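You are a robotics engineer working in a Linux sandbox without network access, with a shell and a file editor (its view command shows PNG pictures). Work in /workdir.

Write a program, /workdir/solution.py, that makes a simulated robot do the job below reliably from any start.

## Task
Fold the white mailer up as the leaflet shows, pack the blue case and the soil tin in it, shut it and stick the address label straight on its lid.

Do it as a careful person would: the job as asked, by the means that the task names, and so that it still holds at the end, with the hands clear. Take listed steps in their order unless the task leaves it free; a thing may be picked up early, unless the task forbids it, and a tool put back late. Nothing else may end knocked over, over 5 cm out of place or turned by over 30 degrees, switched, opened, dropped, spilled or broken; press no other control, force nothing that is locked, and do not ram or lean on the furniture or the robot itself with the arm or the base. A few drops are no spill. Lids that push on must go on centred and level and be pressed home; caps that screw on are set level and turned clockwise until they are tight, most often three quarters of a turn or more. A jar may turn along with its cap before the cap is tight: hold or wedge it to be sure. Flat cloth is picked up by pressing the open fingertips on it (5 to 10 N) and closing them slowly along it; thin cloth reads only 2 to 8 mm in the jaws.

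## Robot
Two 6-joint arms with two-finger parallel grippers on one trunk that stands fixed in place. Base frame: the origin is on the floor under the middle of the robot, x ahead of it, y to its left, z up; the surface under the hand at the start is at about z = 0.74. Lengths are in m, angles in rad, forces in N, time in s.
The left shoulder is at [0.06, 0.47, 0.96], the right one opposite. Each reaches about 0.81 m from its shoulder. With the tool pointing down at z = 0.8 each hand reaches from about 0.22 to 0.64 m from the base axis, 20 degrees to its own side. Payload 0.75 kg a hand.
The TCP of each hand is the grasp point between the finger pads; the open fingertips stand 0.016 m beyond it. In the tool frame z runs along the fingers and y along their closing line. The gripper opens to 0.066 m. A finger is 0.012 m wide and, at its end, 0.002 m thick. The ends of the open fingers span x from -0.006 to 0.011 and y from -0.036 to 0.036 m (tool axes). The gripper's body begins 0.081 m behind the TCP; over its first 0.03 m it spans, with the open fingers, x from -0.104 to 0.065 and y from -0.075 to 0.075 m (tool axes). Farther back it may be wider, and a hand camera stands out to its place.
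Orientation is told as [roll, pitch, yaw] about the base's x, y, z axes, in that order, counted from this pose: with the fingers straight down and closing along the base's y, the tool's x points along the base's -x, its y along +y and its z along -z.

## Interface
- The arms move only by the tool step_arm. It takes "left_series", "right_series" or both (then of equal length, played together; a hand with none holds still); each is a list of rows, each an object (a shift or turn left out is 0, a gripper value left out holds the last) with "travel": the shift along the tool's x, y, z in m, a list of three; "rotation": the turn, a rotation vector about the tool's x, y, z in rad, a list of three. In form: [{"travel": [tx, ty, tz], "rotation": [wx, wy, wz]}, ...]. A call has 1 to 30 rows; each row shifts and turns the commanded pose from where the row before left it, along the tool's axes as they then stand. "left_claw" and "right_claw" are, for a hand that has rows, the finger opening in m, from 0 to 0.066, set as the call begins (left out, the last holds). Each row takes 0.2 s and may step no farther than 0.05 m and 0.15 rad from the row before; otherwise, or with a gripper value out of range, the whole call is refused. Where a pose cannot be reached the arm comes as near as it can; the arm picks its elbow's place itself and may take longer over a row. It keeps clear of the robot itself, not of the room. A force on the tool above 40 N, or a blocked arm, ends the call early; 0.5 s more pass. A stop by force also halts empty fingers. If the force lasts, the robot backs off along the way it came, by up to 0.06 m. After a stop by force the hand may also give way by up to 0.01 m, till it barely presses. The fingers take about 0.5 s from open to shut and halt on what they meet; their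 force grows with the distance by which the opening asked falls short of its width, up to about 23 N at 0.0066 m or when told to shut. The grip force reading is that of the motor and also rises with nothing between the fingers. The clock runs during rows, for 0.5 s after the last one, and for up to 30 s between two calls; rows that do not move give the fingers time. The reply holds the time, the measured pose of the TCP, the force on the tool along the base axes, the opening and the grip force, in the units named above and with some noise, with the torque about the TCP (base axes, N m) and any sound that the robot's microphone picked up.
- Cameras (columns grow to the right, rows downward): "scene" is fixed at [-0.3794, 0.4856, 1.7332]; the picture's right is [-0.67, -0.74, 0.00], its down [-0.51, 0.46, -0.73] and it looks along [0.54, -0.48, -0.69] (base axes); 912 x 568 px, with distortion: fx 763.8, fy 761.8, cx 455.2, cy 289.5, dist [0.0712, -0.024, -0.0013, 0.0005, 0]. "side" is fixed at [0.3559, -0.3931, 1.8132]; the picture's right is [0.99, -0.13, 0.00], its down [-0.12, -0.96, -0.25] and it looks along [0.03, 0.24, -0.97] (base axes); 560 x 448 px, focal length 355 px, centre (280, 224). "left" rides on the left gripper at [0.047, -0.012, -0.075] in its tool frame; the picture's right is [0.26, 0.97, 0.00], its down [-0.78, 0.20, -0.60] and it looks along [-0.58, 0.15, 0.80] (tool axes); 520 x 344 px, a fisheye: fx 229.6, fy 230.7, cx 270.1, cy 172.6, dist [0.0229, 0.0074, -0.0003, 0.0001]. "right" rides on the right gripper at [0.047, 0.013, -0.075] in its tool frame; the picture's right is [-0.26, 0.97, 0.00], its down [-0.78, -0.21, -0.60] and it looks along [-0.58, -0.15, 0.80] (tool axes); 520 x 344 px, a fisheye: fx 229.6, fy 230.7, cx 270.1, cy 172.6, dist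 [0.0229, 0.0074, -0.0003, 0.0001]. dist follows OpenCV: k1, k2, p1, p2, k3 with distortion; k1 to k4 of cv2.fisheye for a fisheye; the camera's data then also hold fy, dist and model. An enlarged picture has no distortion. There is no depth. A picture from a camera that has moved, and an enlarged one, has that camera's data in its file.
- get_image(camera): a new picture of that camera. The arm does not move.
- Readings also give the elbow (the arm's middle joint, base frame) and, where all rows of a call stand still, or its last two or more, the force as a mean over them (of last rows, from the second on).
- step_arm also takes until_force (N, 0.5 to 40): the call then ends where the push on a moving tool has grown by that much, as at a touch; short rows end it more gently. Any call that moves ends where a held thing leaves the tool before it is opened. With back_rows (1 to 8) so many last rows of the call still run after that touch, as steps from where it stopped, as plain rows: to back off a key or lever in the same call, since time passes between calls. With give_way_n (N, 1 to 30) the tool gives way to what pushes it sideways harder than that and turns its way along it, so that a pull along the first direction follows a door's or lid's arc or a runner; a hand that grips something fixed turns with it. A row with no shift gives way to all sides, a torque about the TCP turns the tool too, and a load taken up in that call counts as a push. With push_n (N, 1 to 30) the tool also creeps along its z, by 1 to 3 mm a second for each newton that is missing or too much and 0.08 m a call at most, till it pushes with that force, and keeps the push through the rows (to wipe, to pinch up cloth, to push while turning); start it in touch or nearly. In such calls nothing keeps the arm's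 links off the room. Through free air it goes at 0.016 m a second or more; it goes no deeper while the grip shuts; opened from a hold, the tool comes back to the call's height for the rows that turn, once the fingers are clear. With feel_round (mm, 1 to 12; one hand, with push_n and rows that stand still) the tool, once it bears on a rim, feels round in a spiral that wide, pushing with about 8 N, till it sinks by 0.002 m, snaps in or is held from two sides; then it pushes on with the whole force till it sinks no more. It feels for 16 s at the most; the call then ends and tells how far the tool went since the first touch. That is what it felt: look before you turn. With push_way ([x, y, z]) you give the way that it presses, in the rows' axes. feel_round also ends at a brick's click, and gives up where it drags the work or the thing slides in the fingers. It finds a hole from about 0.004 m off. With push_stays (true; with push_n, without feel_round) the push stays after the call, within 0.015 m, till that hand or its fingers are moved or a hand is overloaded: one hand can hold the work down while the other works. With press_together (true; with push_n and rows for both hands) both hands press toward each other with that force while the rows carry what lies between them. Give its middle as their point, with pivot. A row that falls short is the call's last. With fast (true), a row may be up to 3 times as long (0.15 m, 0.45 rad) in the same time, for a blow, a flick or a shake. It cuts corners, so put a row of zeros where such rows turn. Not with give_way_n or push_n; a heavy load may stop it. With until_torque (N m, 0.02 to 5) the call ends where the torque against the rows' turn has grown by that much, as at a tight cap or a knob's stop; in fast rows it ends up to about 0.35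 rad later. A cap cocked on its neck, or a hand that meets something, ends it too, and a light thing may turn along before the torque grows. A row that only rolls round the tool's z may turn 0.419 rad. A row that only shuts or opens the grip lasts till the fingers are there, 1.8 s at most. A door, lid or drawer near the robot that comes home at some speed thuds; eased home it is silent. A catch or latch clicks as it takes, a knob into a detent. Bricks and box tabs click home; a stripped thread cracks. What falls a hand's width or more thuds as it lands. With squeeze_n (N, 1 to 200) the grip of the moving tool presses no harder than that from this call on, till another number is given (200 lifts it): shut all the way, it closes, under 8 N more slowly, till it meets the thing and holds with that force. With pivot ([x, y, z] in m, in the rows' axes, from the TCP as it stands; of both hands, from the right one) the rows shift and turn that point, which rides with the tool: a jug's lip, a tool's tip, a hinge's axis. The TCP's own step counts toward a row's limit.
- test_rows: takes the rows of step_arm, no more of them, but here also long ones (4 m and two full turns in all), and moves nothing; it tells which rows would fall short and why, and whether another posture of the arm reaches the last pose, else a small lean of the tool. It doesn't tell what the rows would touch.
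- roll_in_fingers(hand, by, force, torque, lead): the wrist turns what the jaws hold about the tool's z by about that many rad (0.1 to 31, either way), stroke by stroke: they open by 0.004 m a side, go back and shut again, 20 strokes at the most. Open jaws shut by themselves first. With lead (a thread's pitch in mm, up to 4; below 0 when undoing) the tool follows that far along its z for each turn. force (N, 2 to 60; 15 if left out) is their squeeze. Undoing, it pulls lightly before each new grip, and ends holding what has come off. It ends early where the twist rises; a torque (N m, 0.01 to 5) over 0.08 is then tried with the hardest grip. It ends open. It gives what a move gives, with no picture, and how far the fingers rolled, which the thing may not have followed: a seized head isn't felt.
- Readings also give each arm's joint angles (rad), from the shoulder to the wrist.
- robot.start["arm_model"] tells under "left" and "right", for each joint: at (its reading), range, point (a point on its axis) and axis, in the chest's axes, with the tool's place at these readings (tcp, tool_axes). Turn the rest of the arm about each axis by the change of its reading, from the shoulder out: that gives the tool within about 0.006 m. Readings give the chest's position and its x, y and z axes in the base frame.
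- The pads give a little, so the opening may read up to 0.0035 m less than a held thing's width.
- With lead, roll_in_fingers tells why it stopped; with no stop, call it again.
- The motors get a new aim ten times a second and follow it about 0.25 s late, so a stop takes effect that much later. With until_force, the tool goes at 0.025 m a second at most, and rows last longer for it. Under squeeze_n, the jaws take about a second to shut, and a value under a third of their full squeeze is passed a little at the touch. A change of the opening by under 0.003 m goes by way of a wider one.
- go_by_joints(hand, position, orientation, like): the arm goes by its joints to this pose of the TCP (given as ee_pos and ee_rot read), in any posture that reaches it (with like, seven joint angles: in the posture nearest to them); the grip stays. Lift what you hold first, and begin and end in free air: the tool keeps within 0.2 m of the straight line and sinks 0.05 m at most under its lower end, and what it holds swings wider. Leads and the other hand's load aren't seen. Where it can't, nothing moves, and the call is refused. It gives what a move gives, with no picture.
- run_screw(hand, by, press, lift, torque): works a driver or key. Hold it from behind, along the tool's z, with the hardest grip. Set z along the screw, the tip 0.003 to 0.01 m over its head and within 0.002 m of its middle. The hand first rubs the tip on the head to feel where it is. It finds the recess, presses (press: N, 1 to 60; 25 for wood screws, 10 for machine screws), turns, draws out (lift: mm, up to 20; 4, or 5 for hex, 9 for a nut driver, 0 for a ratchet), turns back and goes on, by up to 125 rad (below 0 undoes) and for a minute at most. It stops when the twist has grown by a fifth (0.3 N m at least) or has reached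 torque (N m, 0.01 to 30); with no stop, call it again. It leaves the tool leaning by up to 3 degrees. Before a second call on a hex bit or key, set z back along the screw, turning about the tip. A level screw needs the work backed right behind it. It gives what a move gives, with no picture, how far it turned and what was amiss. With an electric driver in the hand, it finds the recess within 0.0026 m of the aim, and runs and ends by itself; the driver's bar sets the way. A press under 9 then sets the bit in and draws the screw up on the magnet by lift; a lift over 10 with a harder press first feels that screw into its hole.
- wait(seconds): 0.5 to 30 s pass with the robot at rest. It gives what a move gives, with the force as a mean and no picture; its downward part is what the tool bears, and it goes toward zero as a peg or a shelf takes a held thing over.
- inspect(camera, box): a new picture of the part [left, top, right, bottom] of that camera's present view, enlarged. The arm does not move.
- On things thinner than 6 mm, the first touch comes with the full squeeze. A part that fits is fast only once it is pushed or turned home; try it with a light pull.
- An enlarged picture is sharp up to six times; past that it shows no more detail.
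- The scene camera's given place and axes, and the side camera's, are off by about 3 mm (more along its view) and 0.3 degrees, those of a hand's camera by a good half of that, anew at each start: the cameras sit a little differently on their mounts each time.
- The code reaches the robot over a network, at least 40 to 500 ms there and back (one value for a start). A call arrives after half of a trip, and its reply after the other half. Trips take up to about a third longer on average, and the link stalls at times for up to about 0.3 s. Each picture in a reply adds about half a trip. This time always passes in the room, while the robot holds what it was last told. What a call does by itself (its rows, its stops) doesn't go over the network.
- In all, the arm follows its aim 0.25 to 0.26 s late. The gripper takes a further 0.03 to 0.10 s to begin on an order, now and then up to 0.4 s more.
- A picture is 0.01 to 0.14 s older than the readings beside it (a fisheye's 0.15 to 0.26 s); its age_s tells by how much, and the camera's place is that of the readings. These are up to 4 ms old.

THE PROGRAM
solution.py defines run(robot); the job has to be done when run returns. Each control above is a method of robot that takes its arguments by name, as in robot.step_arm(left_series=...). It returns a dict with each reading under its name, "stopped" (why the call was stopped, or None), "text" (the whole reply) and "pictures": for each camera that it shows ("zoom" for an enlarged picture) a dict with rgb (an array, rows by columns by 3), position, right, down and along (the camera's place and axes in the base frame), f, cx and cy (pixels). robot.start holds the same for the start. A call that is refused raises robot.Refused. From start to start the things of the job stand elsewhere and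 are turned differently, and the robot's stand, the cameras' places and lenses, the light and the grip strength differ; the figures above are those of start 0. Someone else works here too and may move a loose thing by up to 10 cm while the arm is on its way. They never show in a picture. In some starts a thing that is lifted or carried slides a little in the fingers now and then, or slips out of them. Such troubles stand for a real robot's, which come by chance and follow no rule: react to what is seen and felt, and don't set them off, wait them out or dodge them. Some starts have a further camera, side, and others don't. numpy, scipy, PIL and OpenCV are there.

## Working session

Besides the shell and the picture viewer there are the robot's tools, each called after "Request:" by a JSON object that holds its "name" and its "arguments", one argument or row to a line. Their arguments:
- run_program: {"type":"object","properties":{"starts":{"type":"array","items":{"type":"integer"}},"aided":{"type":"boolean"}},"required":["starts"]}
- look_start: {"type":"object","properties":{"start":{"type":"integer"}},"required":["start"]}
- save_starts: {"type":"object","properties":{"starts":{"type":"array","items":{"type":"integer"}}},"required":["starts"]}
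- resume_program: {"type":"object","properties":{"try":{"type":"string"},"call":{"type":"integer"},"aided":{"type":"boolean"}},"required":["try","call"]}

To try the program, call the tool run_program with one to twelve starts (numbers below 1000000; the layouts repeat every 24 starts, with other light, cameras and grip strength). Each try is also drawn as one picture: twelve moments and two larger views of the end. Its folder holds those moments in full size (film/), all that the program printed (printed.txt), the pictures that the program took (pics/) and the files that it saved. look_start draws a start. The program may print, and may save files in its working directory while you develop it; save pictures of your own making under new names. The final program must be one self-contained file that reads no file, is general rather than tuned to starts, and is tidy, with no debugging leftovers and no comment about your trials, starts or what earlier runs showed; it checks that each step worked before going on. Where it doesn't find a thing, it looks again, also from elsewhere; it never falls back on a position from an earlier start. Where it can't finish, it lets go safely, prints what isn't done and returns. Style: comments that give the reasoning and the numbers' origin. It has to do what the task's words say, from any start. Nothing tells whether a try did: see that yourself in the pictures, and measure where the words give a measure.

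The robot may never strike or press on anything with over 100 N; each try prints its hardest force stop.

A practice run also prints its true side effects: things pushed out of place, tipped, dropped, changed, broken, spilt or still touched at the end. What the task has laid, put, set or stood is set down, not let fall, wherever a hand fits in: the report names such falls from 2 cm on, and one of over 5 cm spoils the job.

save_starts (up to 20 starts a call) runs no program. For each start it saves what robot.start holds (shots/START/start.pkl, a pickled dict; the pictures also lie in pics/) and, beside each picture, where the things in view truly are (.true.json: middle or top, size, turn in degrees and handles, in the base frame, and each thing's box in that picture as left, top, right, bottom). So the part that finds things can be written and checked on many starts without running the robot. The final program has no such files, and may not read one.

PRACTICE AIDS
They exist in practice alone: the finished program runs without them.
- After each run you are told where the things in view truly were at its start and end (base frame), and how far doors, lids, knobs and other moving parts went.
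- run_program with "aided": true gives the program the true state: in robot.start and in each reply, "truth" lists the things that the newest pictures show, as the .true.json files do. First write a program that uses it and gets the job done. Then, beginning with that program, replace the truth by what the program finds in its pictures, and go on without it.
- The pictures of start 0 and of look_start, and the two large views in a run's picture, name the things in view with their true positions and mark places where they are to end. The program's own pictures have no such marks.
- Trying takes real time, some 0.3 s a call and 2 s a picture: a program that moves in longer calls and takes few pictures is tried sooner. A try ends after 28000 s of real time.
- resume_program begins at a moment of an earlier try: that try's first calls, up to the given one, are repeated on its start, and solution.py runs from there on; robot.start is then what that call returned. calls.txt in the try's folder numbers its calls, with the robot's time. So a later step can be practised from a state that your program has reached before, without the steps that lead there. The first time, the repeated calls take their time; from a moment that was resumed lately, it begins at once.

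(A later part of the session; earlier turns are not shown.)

```bash
cd /workdir; cat src/p3*.py src/p5*.py
```

```text
# ---------------------------------------------------------------------------------------------
# Models of the things, measured in enlarged pictures
# ---------------------------------------------------------------------------------------------

CARD = 3.0      # the card's thickness; the creases lie half way through it
Panel = namedtuple("Panel", "parent hinge axis outline")


def mirrored(half):
    return half + [(-x, y) for x, y in reversed(half)]


def mailer_panels():
    """The flat blank. A crease's angle counts from flat, and grows as its panel folds inward."""
    panels = {
        "floor": Panel(None, None, None, mirrored([(93, -59), (93, 59)])),
        "front": Panel("floor", (0, -59), -X, mirrored([(0, -108), (11, -117.3), (90, -117.3), (90, -59)])),
        "back": Panel("floor", (0, 59), X, mirrored([(90, 59), (90, 117)])),
        "lid": Panel("back", (0, 117), X, mirrored([(82.5, 117), (82.5, 231.5)])),
        "tuck": Panel("lid", (0, 231.5), X, mirrored([(78.5, 231.5), (78.5, 262.5), (76.8, 271), (72, 278),
                                                     (65, 282.8), (56.5, 284.5)])),
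    }
    ear = [(90, 62), (146.3, 66), (146.3, 99.3), (121, 113.5), (90, 115.3)]
    inner = [(158, 57), (216, 53.8), (216, 43), (219.5, 41), (219.5, 21), (216, 19)]
    for s in SIDES:
        for name, parent, x, outline in (
                ("front ear", "front", 90, [(x, -y) for x, y in ear]),
                ("back ear", "back", 90, ear),
                ("wing", "lid", 82.5, [(82.5, 120), (92, 122), (99, 126), (107, 132), (114, 140), (121, 149),
                                       (132.5, 168.5), (132.5, 208.5), (82.5, 225.5)]),
                ("outer", "floor", 93, [(93, -60.8), (151, -60.8), (151, 60.8), (93, 60.8)]),
                ("rim", ("outer", s), 151, [(151, -58), (158, -57), (158, 57), (151, 58)]),
                ("inner", ("rim", s), 158, inner + [(x, -y) for x, y in reversed(inner)])):
            panels[name, s] = Panel(parent, (s * x, 0), -s * Y, [(s * x, y) for x, y in outline])
    return panels


class Shape:
    """Flat panels joined by creases. Its state holds its place, its turn and each crease's angle."""

    def __init__(self, panels, thickness=0.0, **state):
        self.panels, self.thickness = panels, thickness
        self.names = list(panels)
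        self.state = dict.fromkeys(["x", "y", "z", "roll", "pitch", "yaw"] + self.names[1:], 0.0)
        self.state.update(state)
        creases = {name: (np.array([*p.hinge, 0]), p.axis) for name, p in panels.items() if p.parent}
        rim, face, self.hulls = [], [], []
        for i, (name, panel) in enumerate(panels.items()):
            corners = np.c_[panel.outline, np.zeros(len(panel.outline))]
            if np.cross(corners, np.roll(corners, -1, 0))[:, 2].sum() < 0:
                corners = corners[::-1]
            joints = [creases[n] for n in creases if name in (n, panels[n].parent)]
            for a, b in zip(corners, np.roll(corners, -1, 0)):
                cut = not any(np.abs(np.cross([a - c, b - c], axis)).max() < 0.1 for c, axis in joints)
                count = int(round(np.linalg.norm(b - a) / 7))
                rim += [(i, cut, *(a + (b - a) * (k + 0.5) / count), *np.cross(unit(b - a), Z)) for k in range(count)]
            hull = cv2.convexHull(corners[:, :2].astype(np.float32))[:, 0]
            normals = unit((np.roll(hull, -1, 0) - hull)[:, ::-1] * (1, -1))
            self.hulls.append((normals.T, (normals * hull).sum(1)))
            inside = grid(*[np.arange(a + 3, b, 6) for a, b in zip(hull.min(0), hull.max(0))])
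            face += [(i, x, y, 0) for x, y in inside[self.covers(i, inside, -2)]]
        self.rim, self.face = np.array(rim), np.array(face)

    def __getitem__(self, key):
        return self.state[key]

    def but(self, changes):
        """A copy with other values in its state."""
        other = copy.copy(self)
        other.state = {**self.state, **changes}
        return other

    def frame(self):
        return flat(self["x"], self["y"], self["yaw"])

    def covers(self, index, points, margin=0.0):
        normals, distances = self.hulls[index]
        return (points[:, :2] @ normals < distances + margin).all(1)

    def folds(self):
        """Each panel's frame within the shape's own."""
        frames = {None: Pose()}
        for name, panel in self.panels.items():
            hinge = about(np.array([*panel.hinge, self.thickness / 2]), panel.axis, self[name]) if panel.parent else Pose()
            frames[name] = frames[panel.parent] @ hinge
        return frames

    def frames(self):
        """The panels' frames in the room."""
        body = self.frame() @ Pose(self["z"] * Z, turn(X, self["roll"]) @ turn(Y, self["pitch"]))
        folds = self.folds()
        return body @ stack([folds[name] for name in self.names])

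    def points(self):
        """Points all over the panels, in the room."""
        both = np.vstack([self.face, self.rim[:, [0, 2, 3, 4]]])
        return (self.frames()[both[:, 0].astype(int)] @ Pose(both[:, 1:] + self.thickness / 2 * Z)).p

    def carried_by(self, crease):
        """Which panels move with a crease."""
        moved = {crease}
        for name, panel in self.panels.items():
            if panel.parent in moved:
                moved.add(name)
        return np.array([name in moved for name in self.names])

    def twists(self, key, frames):
        """How each panel moves per mm or degree of one value of the state."""
        moved = np.ones(len(self.names))
        if key in ("x", "y", "z"):
            return np.outer(moved, np.eye(6)["xyz".index(key)])
        if key in self.panels:
            frame, panel = frames[self.names.index(key)], self.panels[key]
            point, axis, moved = frame((*panel.hinge, self.thickness / 2)), frame.R @ panel.axis, self.carried_by(key)
        else:
            point, axis = frames.p[0], frames.R[0][:, ("roll", "pitch", "yaw").index(key)]
        return np.outer(moved, np.radians(twist(point, axis)))

    def hits(self, frames, eye, points):
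        """For each panel, how far behind each point the line of sight meets it (inf for never)."""
        depth = np.full((len(self.names), len(points)), np.inf)
        distance = np.linalg.norm(points - eye, axis=1)
        inward = frames.inverse()
        for i, (origin, local) in enumerate(zip(inward(eye), inward(points))):
            t = (self.thickness / 2 - origin[2]) / (local[:, 2] - origin[2] + 1e-9)
            met = (t > 0) & self.covers(i, origin + t[:, None] * (local - origin), 1.0)
            depth[i, met] = ((t - 1) * distance)[met]
        return depth

    def edges(self, frames, eye, panels=None):
        """Points of the outline that should show from `eye`.

        Returns their panels, their places, the outward direction square to the line of sight,
        and whether they stand against the background rather than against more card.
        """
        rim = self.rim if panels is None else self.rim[panels[self.rim[:, 0].astype(int)]]
        index, cut = rim[:, 0].astype(int), rim[:, 1] > 0
        at = frames[index] @ Pose(rim[:, 2:5] + self.thickness / 2 * Z)
        outward, normal, sight = (at.R @ rim[:, 5:, None])[..., 0], at.R[..., 2], unit(at.p - eye)
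        facing = -(normal * sight).sum(1)
        across = unit(np.cross(np.cross(normal, outward), sight))
        across *= np.sign((across * outward).sum(1))[:, None]
        # A cut edge shows where the near face ends, a crease where its rounded back does; both
        # look 0.7 mm smaller than they are.
        points = at.p + self.thickness / 2 * np.where(cut[:, None], np.sign(facing)[:, None] * normal, across)
        points -= 0.7 * outward
        inside, beyond = np.split(self.hits(frames, eye, np.r_[points - 2 * across, points + 4 * across]), 2, axis=1)
        inside[index, np.arange(len(index))] = beyond[index, np.arange(len(index))] = np.inf
        free = np.isinf(beyond.min(0))
        brown = cut & ((outward * sight).sum(1) < -0.35) & (beyond.min(0) > -2)
        shows = (inside.min(0) > -1) & (np.abs(facing) > 0.2) & (free | brown)
        return index[shows], points[shows], across[shows], free[shows]


def rectangle(width, length, sign=1):
    """Points round a rectangle, with the direction in which it grows brighter (sign 1: inward)."""
    sides = [(u * half + v * t, -sign * u) for u, v, half, span in ((X, Y, width / 2, length / 2), (Y, X, length / 2, width / 2))
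             for t in np.arange(2 - span, span - 1)]
    return np.array(sides + [(-p, -n) for p, n in sides])[..., :2]


class Thing:
    """A loose thing, known by the outline of its top in one colour layer of the pictures."""

    def __init__(self, name, size, layer, outline, base):
        self.name, self.size, self.layer, self.outline = name, np.array(size), layer, outline
        self.frame = Pose(base * Z)         # under its middle
        self.round = layer == "grey"
        self.placed = False

    def points(self):
        return self.frame(block(*[(-half, half) for half in self.size[:2] / 2], (0, self.size[2])))


BOARD, FEEDER = 8.0, 75.0       # heights of the board under the case and the tin, and of the label feeder


def loose_things():
    """The case has a blue frame round a white sticker; the grey tin shows only by its circle."""
    circle = np.array([(22 * polar(X, Y, a), polar(X, Y, a)) for a in range(0, 360, 3)])[..., :2]
    return (Thing("blue case", (100, 34, 18), "blue", np.r_[rectangle(100, 34), rectangle(87, 24, -1)], BOARD),
            Thing("soil tin", (44, 44, 18), "grey", circle, BOARD),
            Thing("address label", (70, 85, 0), "red", rectangle(70, 85), FEEDER))


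# ---------------------------------------------------------------------------------------------
# Motion
# ---------------------------------------------------------------------------------------------

class Ground:
    """How high things may stand on and round the table, on a grid in the room."""

    CELL, CORNER, SIZE = 5.0, np.array([50.0, -750.0]), (170, 300)

    def __init__(self):
        self.cells = np.c_[self.CORNER + self.CELL * grid(*map(np.arange, self.SIZE)), np.zeros(np.prod(self.SIZE))]
        # Until it has been seen: low things within the hands' reach, tall ones beyond.
        self.settle(np.where(self.cells[:, 0] > 620, 330.0, 90.0))

    def settle(self, heights):
        """Takes over heights, adds the robot's own plate, and widens all by a margin of 10 mm."""
        heights = np.where(self.cells[:, 0] < 162, np.maximum(heights, 100), heights)
        self.heights = cv2.dilate(heights.reshape(self.SIZE), cv2.getStructuringElement(cv2.MORPH_ELLIPSE, (5, 5)))

    def above(self, points):
        """How far points lie over what may stand there."""
        cell = np.clip(np.rint((points[..., :2] - self.CORNER) / self.CELL).astype(int), 0, np.subtract(self.SIZE, 1))
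        return points[..., 2] - self.heights[cell[..., 0], cell[..., 1]]


class Slipped(Setback):
    """What the hand held has left it."""


class Rig:
    """The hands and the cameras. Moves are given in `frame`, which is mostly the mailer's."""

    def __init__(self, robot):
        self.robot, self.frame = robot, Pose()
        self.hands = {s: Hand(robot.start, s) for s in SIDES}
        self.cameras = {hand.name: Camera(hand) for hand in self.hands.values()}
        self.wide = {}      # the fixed cameras' whole pictures
        for name, picture in robot.start["pictures"].items():
            if name not in self.cameras:
                self.cameras[name] = Camera()
                self.wide[name] = View(picture, self.cameras[name])
        self.ground = Ground()
        self.mailer = Shape(mailer_panels(), CARD, x=380)
        self.clicks = 0
        self.carrying = False

    def goal(self, hand):
        return self.frame.inverse() @ hand.goal

    def where(self, hand):
        return self.frame.inverse() @ hand.pose()

    def go(self, *moves, step=30, swing=6.3, hold=0, **options):
        """Moves the hands together along straight lines: `step` mm and `swing` degrees a row."""
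        paths = {}
        for move in moves:
            path = [move.hand.goal]
            for pose in move.poses:
                path += path[-1].line(self.frame @ pose, step, swing)
            paths[move] = stack(path)
        count = max(1, *(len(path.p) - 1 for path in paths.values()))
        self.follow(paths, np.r_[sweep(0, 1, 1 / (count - 0.5)), np.ones(hold)], **options)

    def follow(self, paths, times, ramp=False, squeeze=None, free=False):
        """Plays paths at the given shares of their length. With `ramp`, pushes change gradually."""
        aims, orders = {}, {"squeeze_n": squeeze} if squeeze else {}
        for (hand, _, claw, push), path in paths.items():
            if hand.leeway(path).min() < min(-5, hand.leeway(path[0]) - 1):
                raise Setback(f"the {hand.name} hand cannot reach")
            q = np.transpose([np.interp(times, np.linspace(0, 1, len(path.p)), joint) for joint in hand.joints(path).T])
            before, hand.push = hand.push, hand.push if push is None else self.frame.R @ push
            aims[hand] = hand.aims(q, [before + (hand.push - before) * (u if ramp else 1) for u in times])
            hand.goal = path[-1]
            if claw is not None:
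                hand.claw, orders[hand.name + "_claw"] = claw, claw / 1e3
        self.play(aims, orders)
        for hand in aims if free else ():
            hand.learn()

    def play(self, aims, orders):
        """Sends the aims as rows, within step_arm's limits of 50 mm, 0.15 rad and 30 rows."""
        rows, at = [], [hand.aim for hand in aims]
        for poses in zip(*aims.values()):
            count = max(len(a.line(b, 45, 8.4)) for a, b in zip(at, poses))
            rows += zip(*[[Pose(a.p + u * (b.p - a.p), a.R @ rotation(u * rotvec(a.R.T @ b.R)))
                           for u in np.arange(1, count + 1) / count] for a, b in zip(at, poses)])
            at = poses
        for first in range(0, len(rows), 30):
            for hand, poses in zip(aims, zip(*rows[first:first + 30])):
                steps = [(a @ Pose(-TIP)).inverse() @ b @ Pose(-TIP) for a, b in zip((hand.aim,) + poses, poses)]
                orders[hand.name + "_series"] = [dict(travel=list(s.p / 1e3), rotation=list(rotvec(s.R))) for s in steps]
                hand.aim = poses[-1]
            try:
                reply = self.note(self.robot.step_arm(**orders))
            except self.robot.Refused as refusal:
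                reply = dict(self.note(self.robot.wait(seconds=0.5)), stopped=str(refusal))
            stop = reply["stopped"] or next((line for line in reply["text"].splitlines()
                                             if "out of reach" in line or "would meet" in line), None)
            if stop and "held thing" in stop and not self.carrying:
                # Card that slides off a fingertip ends the call too, and does no harm.
                done = first + int(re.search(r"row (\d+)", stop)[1]) - 1
                for hand in aims:
                    hand.aim = hand.told
                return self.play(dict(zip(aims, zip(*rows[min(done, len(rows) - 1):]))), orders)
            if stop:
                for hand in aims:
                    hand.rest()
                raise (Slipped if "held thing" in stop else Setback)(stop)

    def note(self, reply):
        for hand in self.hands.values():
            hand.read(reply)
        self.clicks += sum(line.count("click") for line in reply["text"].splitlines() if "heard" in line)
        return reply

    def wait(self, seconds):
        self.note(self.robot.wait(seconds=seconds))

    def arrive(self, *moves, within=1.5, **options):
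        """A move through free air, corrected until the hands truly stand at its end."""
        self.go(*moves, free=True, **options)
        for _ in range(2):
            late = [move.hand for move in moves if np.linalg.norm(move.hand.pose().p - move.hand.goal.p) > within]
            if late:
                self.go(*[hand.to() for hand in late], free=True, hold=1)

    def fly(self, hand, pose, claw=None):
        """Takes a hand to a pose by its joints, the shortest way that keeps clear of everything."""
        other, start, end = self.hands[-hand.side], hand.goal, self.frame @ pose
        body = np.vstack([gripper_points(hand.gap)[::2], gripper_points(hand.gap if claw is None else claw)[1::2]])
        things = cKDTree(np.vstack([self.mailer.points(), other.pose()(gripper_points(other.gap))]))
        routes = [[]] + [via for h in (50, 100, 170) for via in ([start + h * Z], [end + h * Z], [start + h * Z, end + h * Z])]
        routes += [[start + h * Z, self.parking(hand), end + h * Z] for h in (0, 60, 130)]
        best = (-np.inf, None)
        for via in routes:
            if via and hand.leeway(stack(via)).min() < 0:
                continue
            path = self.joint_path(hand, stack([start, *via, end]))
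            points = path(body)
            gaps = np.minimum(things.query(points, distance_upper_bound=30)[0], self.ground.above(points)).min(1)
            # 20 mm allow for the arm's lag and sag; less will do near ends that lie nearer themselves.
            need = np.minimum.reduce([gaps[i] + 0.25 * np.linalg.norm(path.p - path.p[i], axis=1) for i in (0, -1)])
            spare = (gaps - np.minimum(need, 20)).min()
            if spare > best[0]:
                best = (spare, path)
            if spare > -2:
                break
        rows = int(np.ceil((len(best[1].p) - 1) / 2))
        self.follow({hand.to(claw=claw, push=ZERO): best[1]}, np.r_[np.arange(1, rows + 1) / rows, 1], free=True)

    @staticmethod
    def joint_path(hand, corners):
        """Poses half a row apart, with the joints moving evenly and resting at each corner."""
        corners, q = hand.joints(corners), []
        for a, b in zip(corners, corners[1:]):
            rough = hand.chain(np.linspace(a, b, 9))[0]
            turns = np.linalg.norm(rotvec(np.swapaxes(rough.R[1:], 1, 2) @ rough.R[:-1]), axis=1)
            rows = 8 * max(np.linalg.norm(np.diff(rough.p, axis=0), axis=1).max() / 40, turns.max() / 0.135)
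            q += [a] + list(np.linspace(a, b, 2 * int(rows) + 3))
        return hand.chain(np.array(q))[0]

    @staticmethod
    def parking(hand):
        """Out to the hand's own side, high over the low things and out of the cameras' way."""
        return Pose((330, -350 * hand.side, 190), tool(-Z, Y, X))

    def park(self, hand):
        self.fly(hand, self.frame.inverse() @ self.parking(hand), claw=66)

    def picture(self, name):
        return View(self.robot.get_image(camera=name)["pictures"][name], self.cameras[name])

    def zoom(self, name, points):
        """An enlarged picture of what lies round some points, or None if they are out of view."""
        wide = self.wide[name]
        pixels, size = wide.pixels(points), np.array(wide.rgb.shape[1::-1])
        low, high = np.clip([pixels.min(0) - 15, pixels.max(0) + 15], 0, size).astype(int)
        if (high - low).min() < 20:
            return None
        reply = self.robot.inspect(camera=name, box=[*low.tolist(), *high.tolist()])
        return View(reply["pictures"]["zoom"], self.cameras[name])
```

```bash
cd /workdir; cat src/p4*.py
```

```text
# ---------------------------------------------------------------------------------------------
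# Vision: the models' outlines are fitted to the edges in the pictures
# ---------------------------------------------------------------------------------------------

# Spreads (mm along, and rad about, a camera's axes). The mounts' are those that the task gives.
FIXED_MOUNT = np.r_[3, 3, 6, np.radians([0.3, 0.3, 0.3])]
HAND_MOUNT = np.r_[1.7, 1.7, 2.5, np.radians([0.2, 0.2, 0.2])]
FIXED_SHAKE = np.r_[1.0, 1.0, 1.0, np.radians([0.01, 0.01, 0.05])]      # left over in one picture
HAND_SHAKE = np.r_[0.5, 0.5, 0.5, np.radians([0.15, 0.15, 0.15])]
JOINT_SPREAD = np.radians([1.5, 1.5, 1.5, 3, 3, 3])


class Camera:
    def __init__(self, hand=None):
        self.hand = hand
        self.error = np.zeros(6)        # of its mount


class View:
    """One picture, with its lens and its place."""

    def __init__(self, picture, camera):
        self.camera, self.shake = camera, np.zeros(6)
        self.lens = {key: picture.get(key) for key in ("f", "fy", "cx", "cy", "dist", "model")}
        self.told = Pose(1e3 * np.array(picture["position"]) - TABLE,
                         np.c_[picture["right"], picture["down"], picture["along"]])
        if camera.hand:
            self.q, self.told = camera.hand.q, camera.hand.told.inverse() @ self.told
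        self.rgb = np.asarray(picture["rgb"])
        r, g, b = np.moveaxis(cv2.GaussianBlur(self.rgb.astype(np.float32), (0, 0), 0.7), -1, 0)
        # Shade changes a colour's level but hardly its ratios. The table's green stands about 0.3
        # above the mean of red and blue, card about 0; r + b - g sets the two furthest apart.
        self.green = np.clip(((g - (r + b) / 2) / ((r + g + b) / 3 + 10) - 0.06) / 0.08, 0, 1) * (g > r)
        self.white = r + b - g
        self.layers = {"blue": 2 * (b - r) / (b + r + 40), "red": np.log(r + 30), "grey": 3 * np.log(r + g + b + 90)}
        # The arms are the only dark grey things near the card.
        self.dark = (self.white < 0.36 * np.percentile(self.white[::4, ::4], 99)) & (self.green < 0.5)

    def pose(self):
        hand, error = self.camera.hand, self.camera.error + self.shake
        mount = self.told @ Pose(error[:3], rotation(error[3:]))
        return hand.chain(self.q + hand.offset)[0] @ mount if hand else mount

    def pixels(self, points):
        x, y, z = np.moveaxis(self.pose().inverse()(points), -1, 0)
        lens = self.lens
        if lens["model"] == "fisheye":
            r = np.hypot(x, y) + 1e-9
            angle = np.arctan2(r, z)
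            scale = angle * np.polyval(np.r_[lens["dist"][::-1], 1], angle ** 2) / r
            u, v = np.where(angle < 1.1, x * scale, 1e3), y * scale     # black beyond 1.1 rad
        else:
            u, v = x / np.maximum(z, 1), y / np.maximum(z, 1)
            if lens["dist"] is not None:
                k1, k2, p1, p2, k3 = lens["dist"]
                r2 = np.minimum(u * u + v * v, 1)
                scale = np.polyval([k3, k2, k1, 1], r2)
                u, v = (u * scale + 2 * p1 * u * v + p2 * (r2 + 2 * u * u),
                        v * scale + 2 * p2 * u * v + p1 * (r2 + 2 * v * v))
        return np.stack([lens["f"] * u + lens["cx"], (lens["fy"] or lens["f"]) * v + lens["cy"]], -1)

    def sample(self, points, *layers):
        """Each layer's values at points of the room; nan outside the picture."""
        where = np.moveaxis(self.pixels(points)[..., ::-1], -1, 0)
        return [map_coordinates(layer, where, np.float32, order=1, cval=np.nan) for layer in layers]


Match = namedtuple("Match", "panel points across offset found open")


def card_edges(view, points, across, reach):
    """Looks for the end of something white within `reach` of each point, along `across`.

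    Returns the offsets of the edges, which were found, and which points the robot doesn't hide.
    """
    pixel = np.median(np.linalg.norm(points - view.pose().p, axis=1)) / view.lens["f"]
    step = np.clip(0.6 * pixel, 0.5, 2)
    n, far = int(np.ceil(reach / step)), int(np.ceil(4.5 / step)) + 2
    offsets = np.arange(-n - far, n + far + 1) * step
    white, green, dark = view.sample(points[:, None] + offsets[:, None] * across[:, None],
                                     view.white, view.green, view.dark)

    def shifted(layer, k):
        return layer[:, far + k:far + k + 2 * n + 1]

    inner, drop = shifted(white, -2), shifted(white, -2) - shifted(white, 2)
    robot = dark > 0.5
    good = (drop > 0.17 * inner + 4) & (shifted(green, -3) < 0.5) & ~shifted(robot, -3) & ~shifted(robot, far)
    offsets = offsets[far:-far]
    best = np.where(good, drop / (1 + 0.5 * (offsets / reach) ** 2), 0).argmax(1)
    found = good[np.arange(len(best)), best]
    hidden = shifted(robot, -far)[:, n] | shifted(robot, far)[:, n] | np.isnan(drop[:, n])
    return offsets[best], found, found | ~hidden


def match(view, shape, frames, reach, panels=None):
    index, points, across, _ = shape.edges(frames, view.pose().p, panels)
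    if len(index) == 0:
        return Match(index, points, across, np.zeros(0), index > 0, index > 0)
    return Match(index, points, across, *card_edges(view, points, across, reach))


def fit(views, shape, spreads, reaches=(10, 6, 3, 3), prior=None, calibrate=False):
    """Moves the values named in `spreads` until the shape's outline lies on the edges.

    This is robust Gauss-Newton with each value tied to its prior by its spread. To calibrate, the
    cameras' mounts and the arms' joint offsets move as well. Returns the spreads that remain.
    """
    keys, prior = list(spreads), prior or dict(shape.state)
    values = np.array([shape[key] - prior[key] for key in keys])
    unknowns = [(values, [spreads[key] for key in keys])]
    unknowns += [(view.shake, HAND_SHAKE if view.camera.hand else FIXED_SHAKE) for view in views]
    for camera in dict.fromkeys(view.camera for view in views if calibrate):
        unknowns.append((camera.error, HAND_MOUNT if camera.hand else FIXED_MOUNT))
        if camera.hand:
            unknowns.append((camera.hand.offset, JOINT_SPREAD))
    ends = np.cumsum([len(vector) for vector, _ in unknowns])
    columns = {id(vector): slice(end - len(vector), end) for (vector, _), end in zip(unknowns, ends)}
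    tie = np.concatenate([spread for _, spread in unknowns]) ** -2.0
    for reach in reaches:
        frames, rows, offsets = shape.frames(), [], []
        twists = np.array([shape.twists(key, frames) for key in keys])
        for view in views:
            m = match(view, shape, frames, reach)
            lever = np.c_[m.across, np.cross(m.points, m.across)][m.found]
            J, eye, hand = np.zeros((len(lever), len(tie))), view.pose(), view.camera.hand
            J[:, :len(keys)] = np.einsum("kni,ni->nk", twists[:, m.panel[m.found]], lever)
            J[:, columns[id(view.shake)]] = -lever @ np.r_[np.c_[eye.R.T, np.zeros((3, 3))], twist(eye.p, eye.R.T)].T
            if calibrate:
                J[:, columns[id(view.camera.error)]] = J[:, columns[id(view.shake)]]
                if hand:
                    J[:, columns[id(hand.offset)]] = -lever @ hand.chain(view.q + hand.offset)[1].T
            rows.append(J)
            offsets.append(m.offset[m.found])
        J, offsets = np.vstack(rows), np.concatenate(offsets)
        now, change = np.concatenate([vector for vector, _ in unknowns]), np.zeros(len(tie))
        for scale in reach * np.array([1, 0.6, 0.4, 0.3]):
            # Neighbouring points share their errors, so each counts as good to 1.5 mm only.
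            weight = 1 / (1 + ((offsets - J @ change) / scale) ** 2) ** 2 / 1.5 ** 2
            H = J.T @ (J * weight[:, None]) + np.diag(tie)
            change = np.linalg.solve(H, J.T @ (weight * offsets) - tie * now)
        for vector, _ in unknowns:
            vector += change[columns[id(vector)]]
        shape.state.update({key: prior[key] + value for key, value in zip(keys, values)})
    return dict(zip(keys, np.sqrt(np.diag(np.linalg.inv(H)))))


def agreement(views, shape, panels=None, reach=2.5):
    """How many points of the outline lie on edges, and how many are open to view."""
    frames = shape.frames()
    matches = [match(view, shape, frames, reach, panels) for view in views]
    return (sum((m.found / (1 + (m.offset / reach) ** 2)).sum() for m in matches),
            sum(m.open.sum() for m in matches))


def search(views, shape, xs, ys, yaws):
    """Copies of the shape, best first, put where it would hide the table and have green round it."""
    places = grid(shape["x"] + xs, shape["y"] + ys, shape["yaw"] + yaws)
    moves, scores = flat(*places.T) @ shape.frame().inverse(), np.zeros(len(places))
    frames, step = shape.frames(), xs[1] - xs[0]
    for view in views:
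        _, points, across, free = shape.edges(frames, view.pose().p)
        if free.sum() < 10:
            continue
        keep = np.flatnonzero(free)[::1 + free.sum() // 70]
        blur = 0.4 * step * view.lens["f"] / np.linalg.norm(frames.p[0] - view.pose().p)
        for sign, layer in ((1, view.green), (-1, ~view.dark - 2.5 * view.green)):
            probes = (points + sign * 0.7 * step * across)[keep]
            scores += np.nan_to_num(view.sample(moves(probes), cv2.GaussianBlur(layer, (0, 0), blur))[0]).mean(1)
    while scores.max() > -np.inf:
        best = places[scores.argmax()]
        yield shape.but(dict(zip(("x", "y", "yaw"), best)))
        scores[(np.abs(places - best) < 2.5 * np.array([step, step, yaws[1] - yaws[0]])).all(1)] = -np.inf


def locate(views, shape, span, swing):
    """The place within `span` mm and `swing` degrees where the shape's outline fits best."""
    found = []
    shifts = np.arange(-span, span + 1, 20)
    for guess in itertools.islice(search(views, shape, shifts, shifts, np.arange(-swing, swing + 1, 10)), 8):
        for view in views:
            view.shake[:] = 0
        fit(views, guess, dict(x=30, y=30, yaw=10), (25, 15, 8, 4, 3))
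        found.append((agreement(views, guess)[0], guess))
    return max(found, key=lambda pair: pair[0])[1]


def scan(views, shape, crease, angles):
    """Sets a crease to that of the angles at which the panels it carries fit best."""
    scores = []
    for angle in angles:
        found, shown = agreement(views, shape.but({crease: angle}), shape.carried_by(crease), 4)
        scores.append(found - 0.4 * shown - abs(angle - shape[crease]) / 20)
    shape.state[crease] = float(angles[np.argmax(scores)])


def spot(views, thing, centre, span, base):
    """Where the thing's top shows best within `span` of a centre, if it stands at height `base`.

    Each picture is laid onto the plane of that top. The score is the mean agreement, up to 1,
    between the directions of the slopes there and those of the outline, in the pictures that see
    it best. A round thing may be lighter or darker than what lies behind, so its directions count
    with doubled angles. Returns the score and the thing's frame.
    """
    cell, half = 1.5, 38
    axis = cell * np.arange(-int(span / cell) - half, int(span / cell) + half + 1)
    plane = grid(centre[0] + axis, centre[1] + axis, [base + thing.size[2]]).reshape(len(axis), len(axis), 3)
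    power, fields = 1 + thing.round, []
    for view in views:
        pixel = np.linalg.norm(view.pose().p - plane[len(axis) // 2, len(axis) // 2]) / view.lens["f"]
        layer = cv2.GaussianBlur(view.layers[thing.layer], (0, 0), max(0.5 * cell / pixel, 0.3))
        slope = np.nan_to_num(np.tensordot([1, 1j], np.gradient(view.sample(plane, layer)[0]), 1))
        field = (slope / (np.abs(slope) + 0.03)) ** power
        fields.append(np.stack([field.real, field.imag], -1).astype(np.float32))

    def template(yaw):
        points, normals = (thing.outline @ [1, 1j] * np.exp(1j * np.radians(yaw))).T
        drawn = np.zeros((2 * half + 1, 2 * half + 1), complex)
        np.add.at(drawn, tuple(np.rint(np.array([points.real, points.imag]) / cell + half).astype(int)), normals ** power)
        return cv2.GaussianBlur(np.stack([drawn.real, drawn.imag], -1).astype(np.float32), (0, 0), 0.6) / len(points)

    total, best = sum(fields), (-np.inf,)
    for yaw in [0] if thing.round else range(0, 180, 2):
        _, score, _, (j, i) = cv2.minMaxLoc(cv2.matchTemplate(total, template(yaw), cv2.TM_CCORR))
        best = max(best, (score, i, j, yaw))
    _, i, j, yaw = best
    scores = [(field[i:i + 2 * half + 1, j:j + 2 * half + 1] * template(yaw)).sum() for field in fields]
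    return np.mean(sorted(scores)[-2:]), Pose((*plane[i + half, j + half, :2], base), turn(Z, yaw))
```

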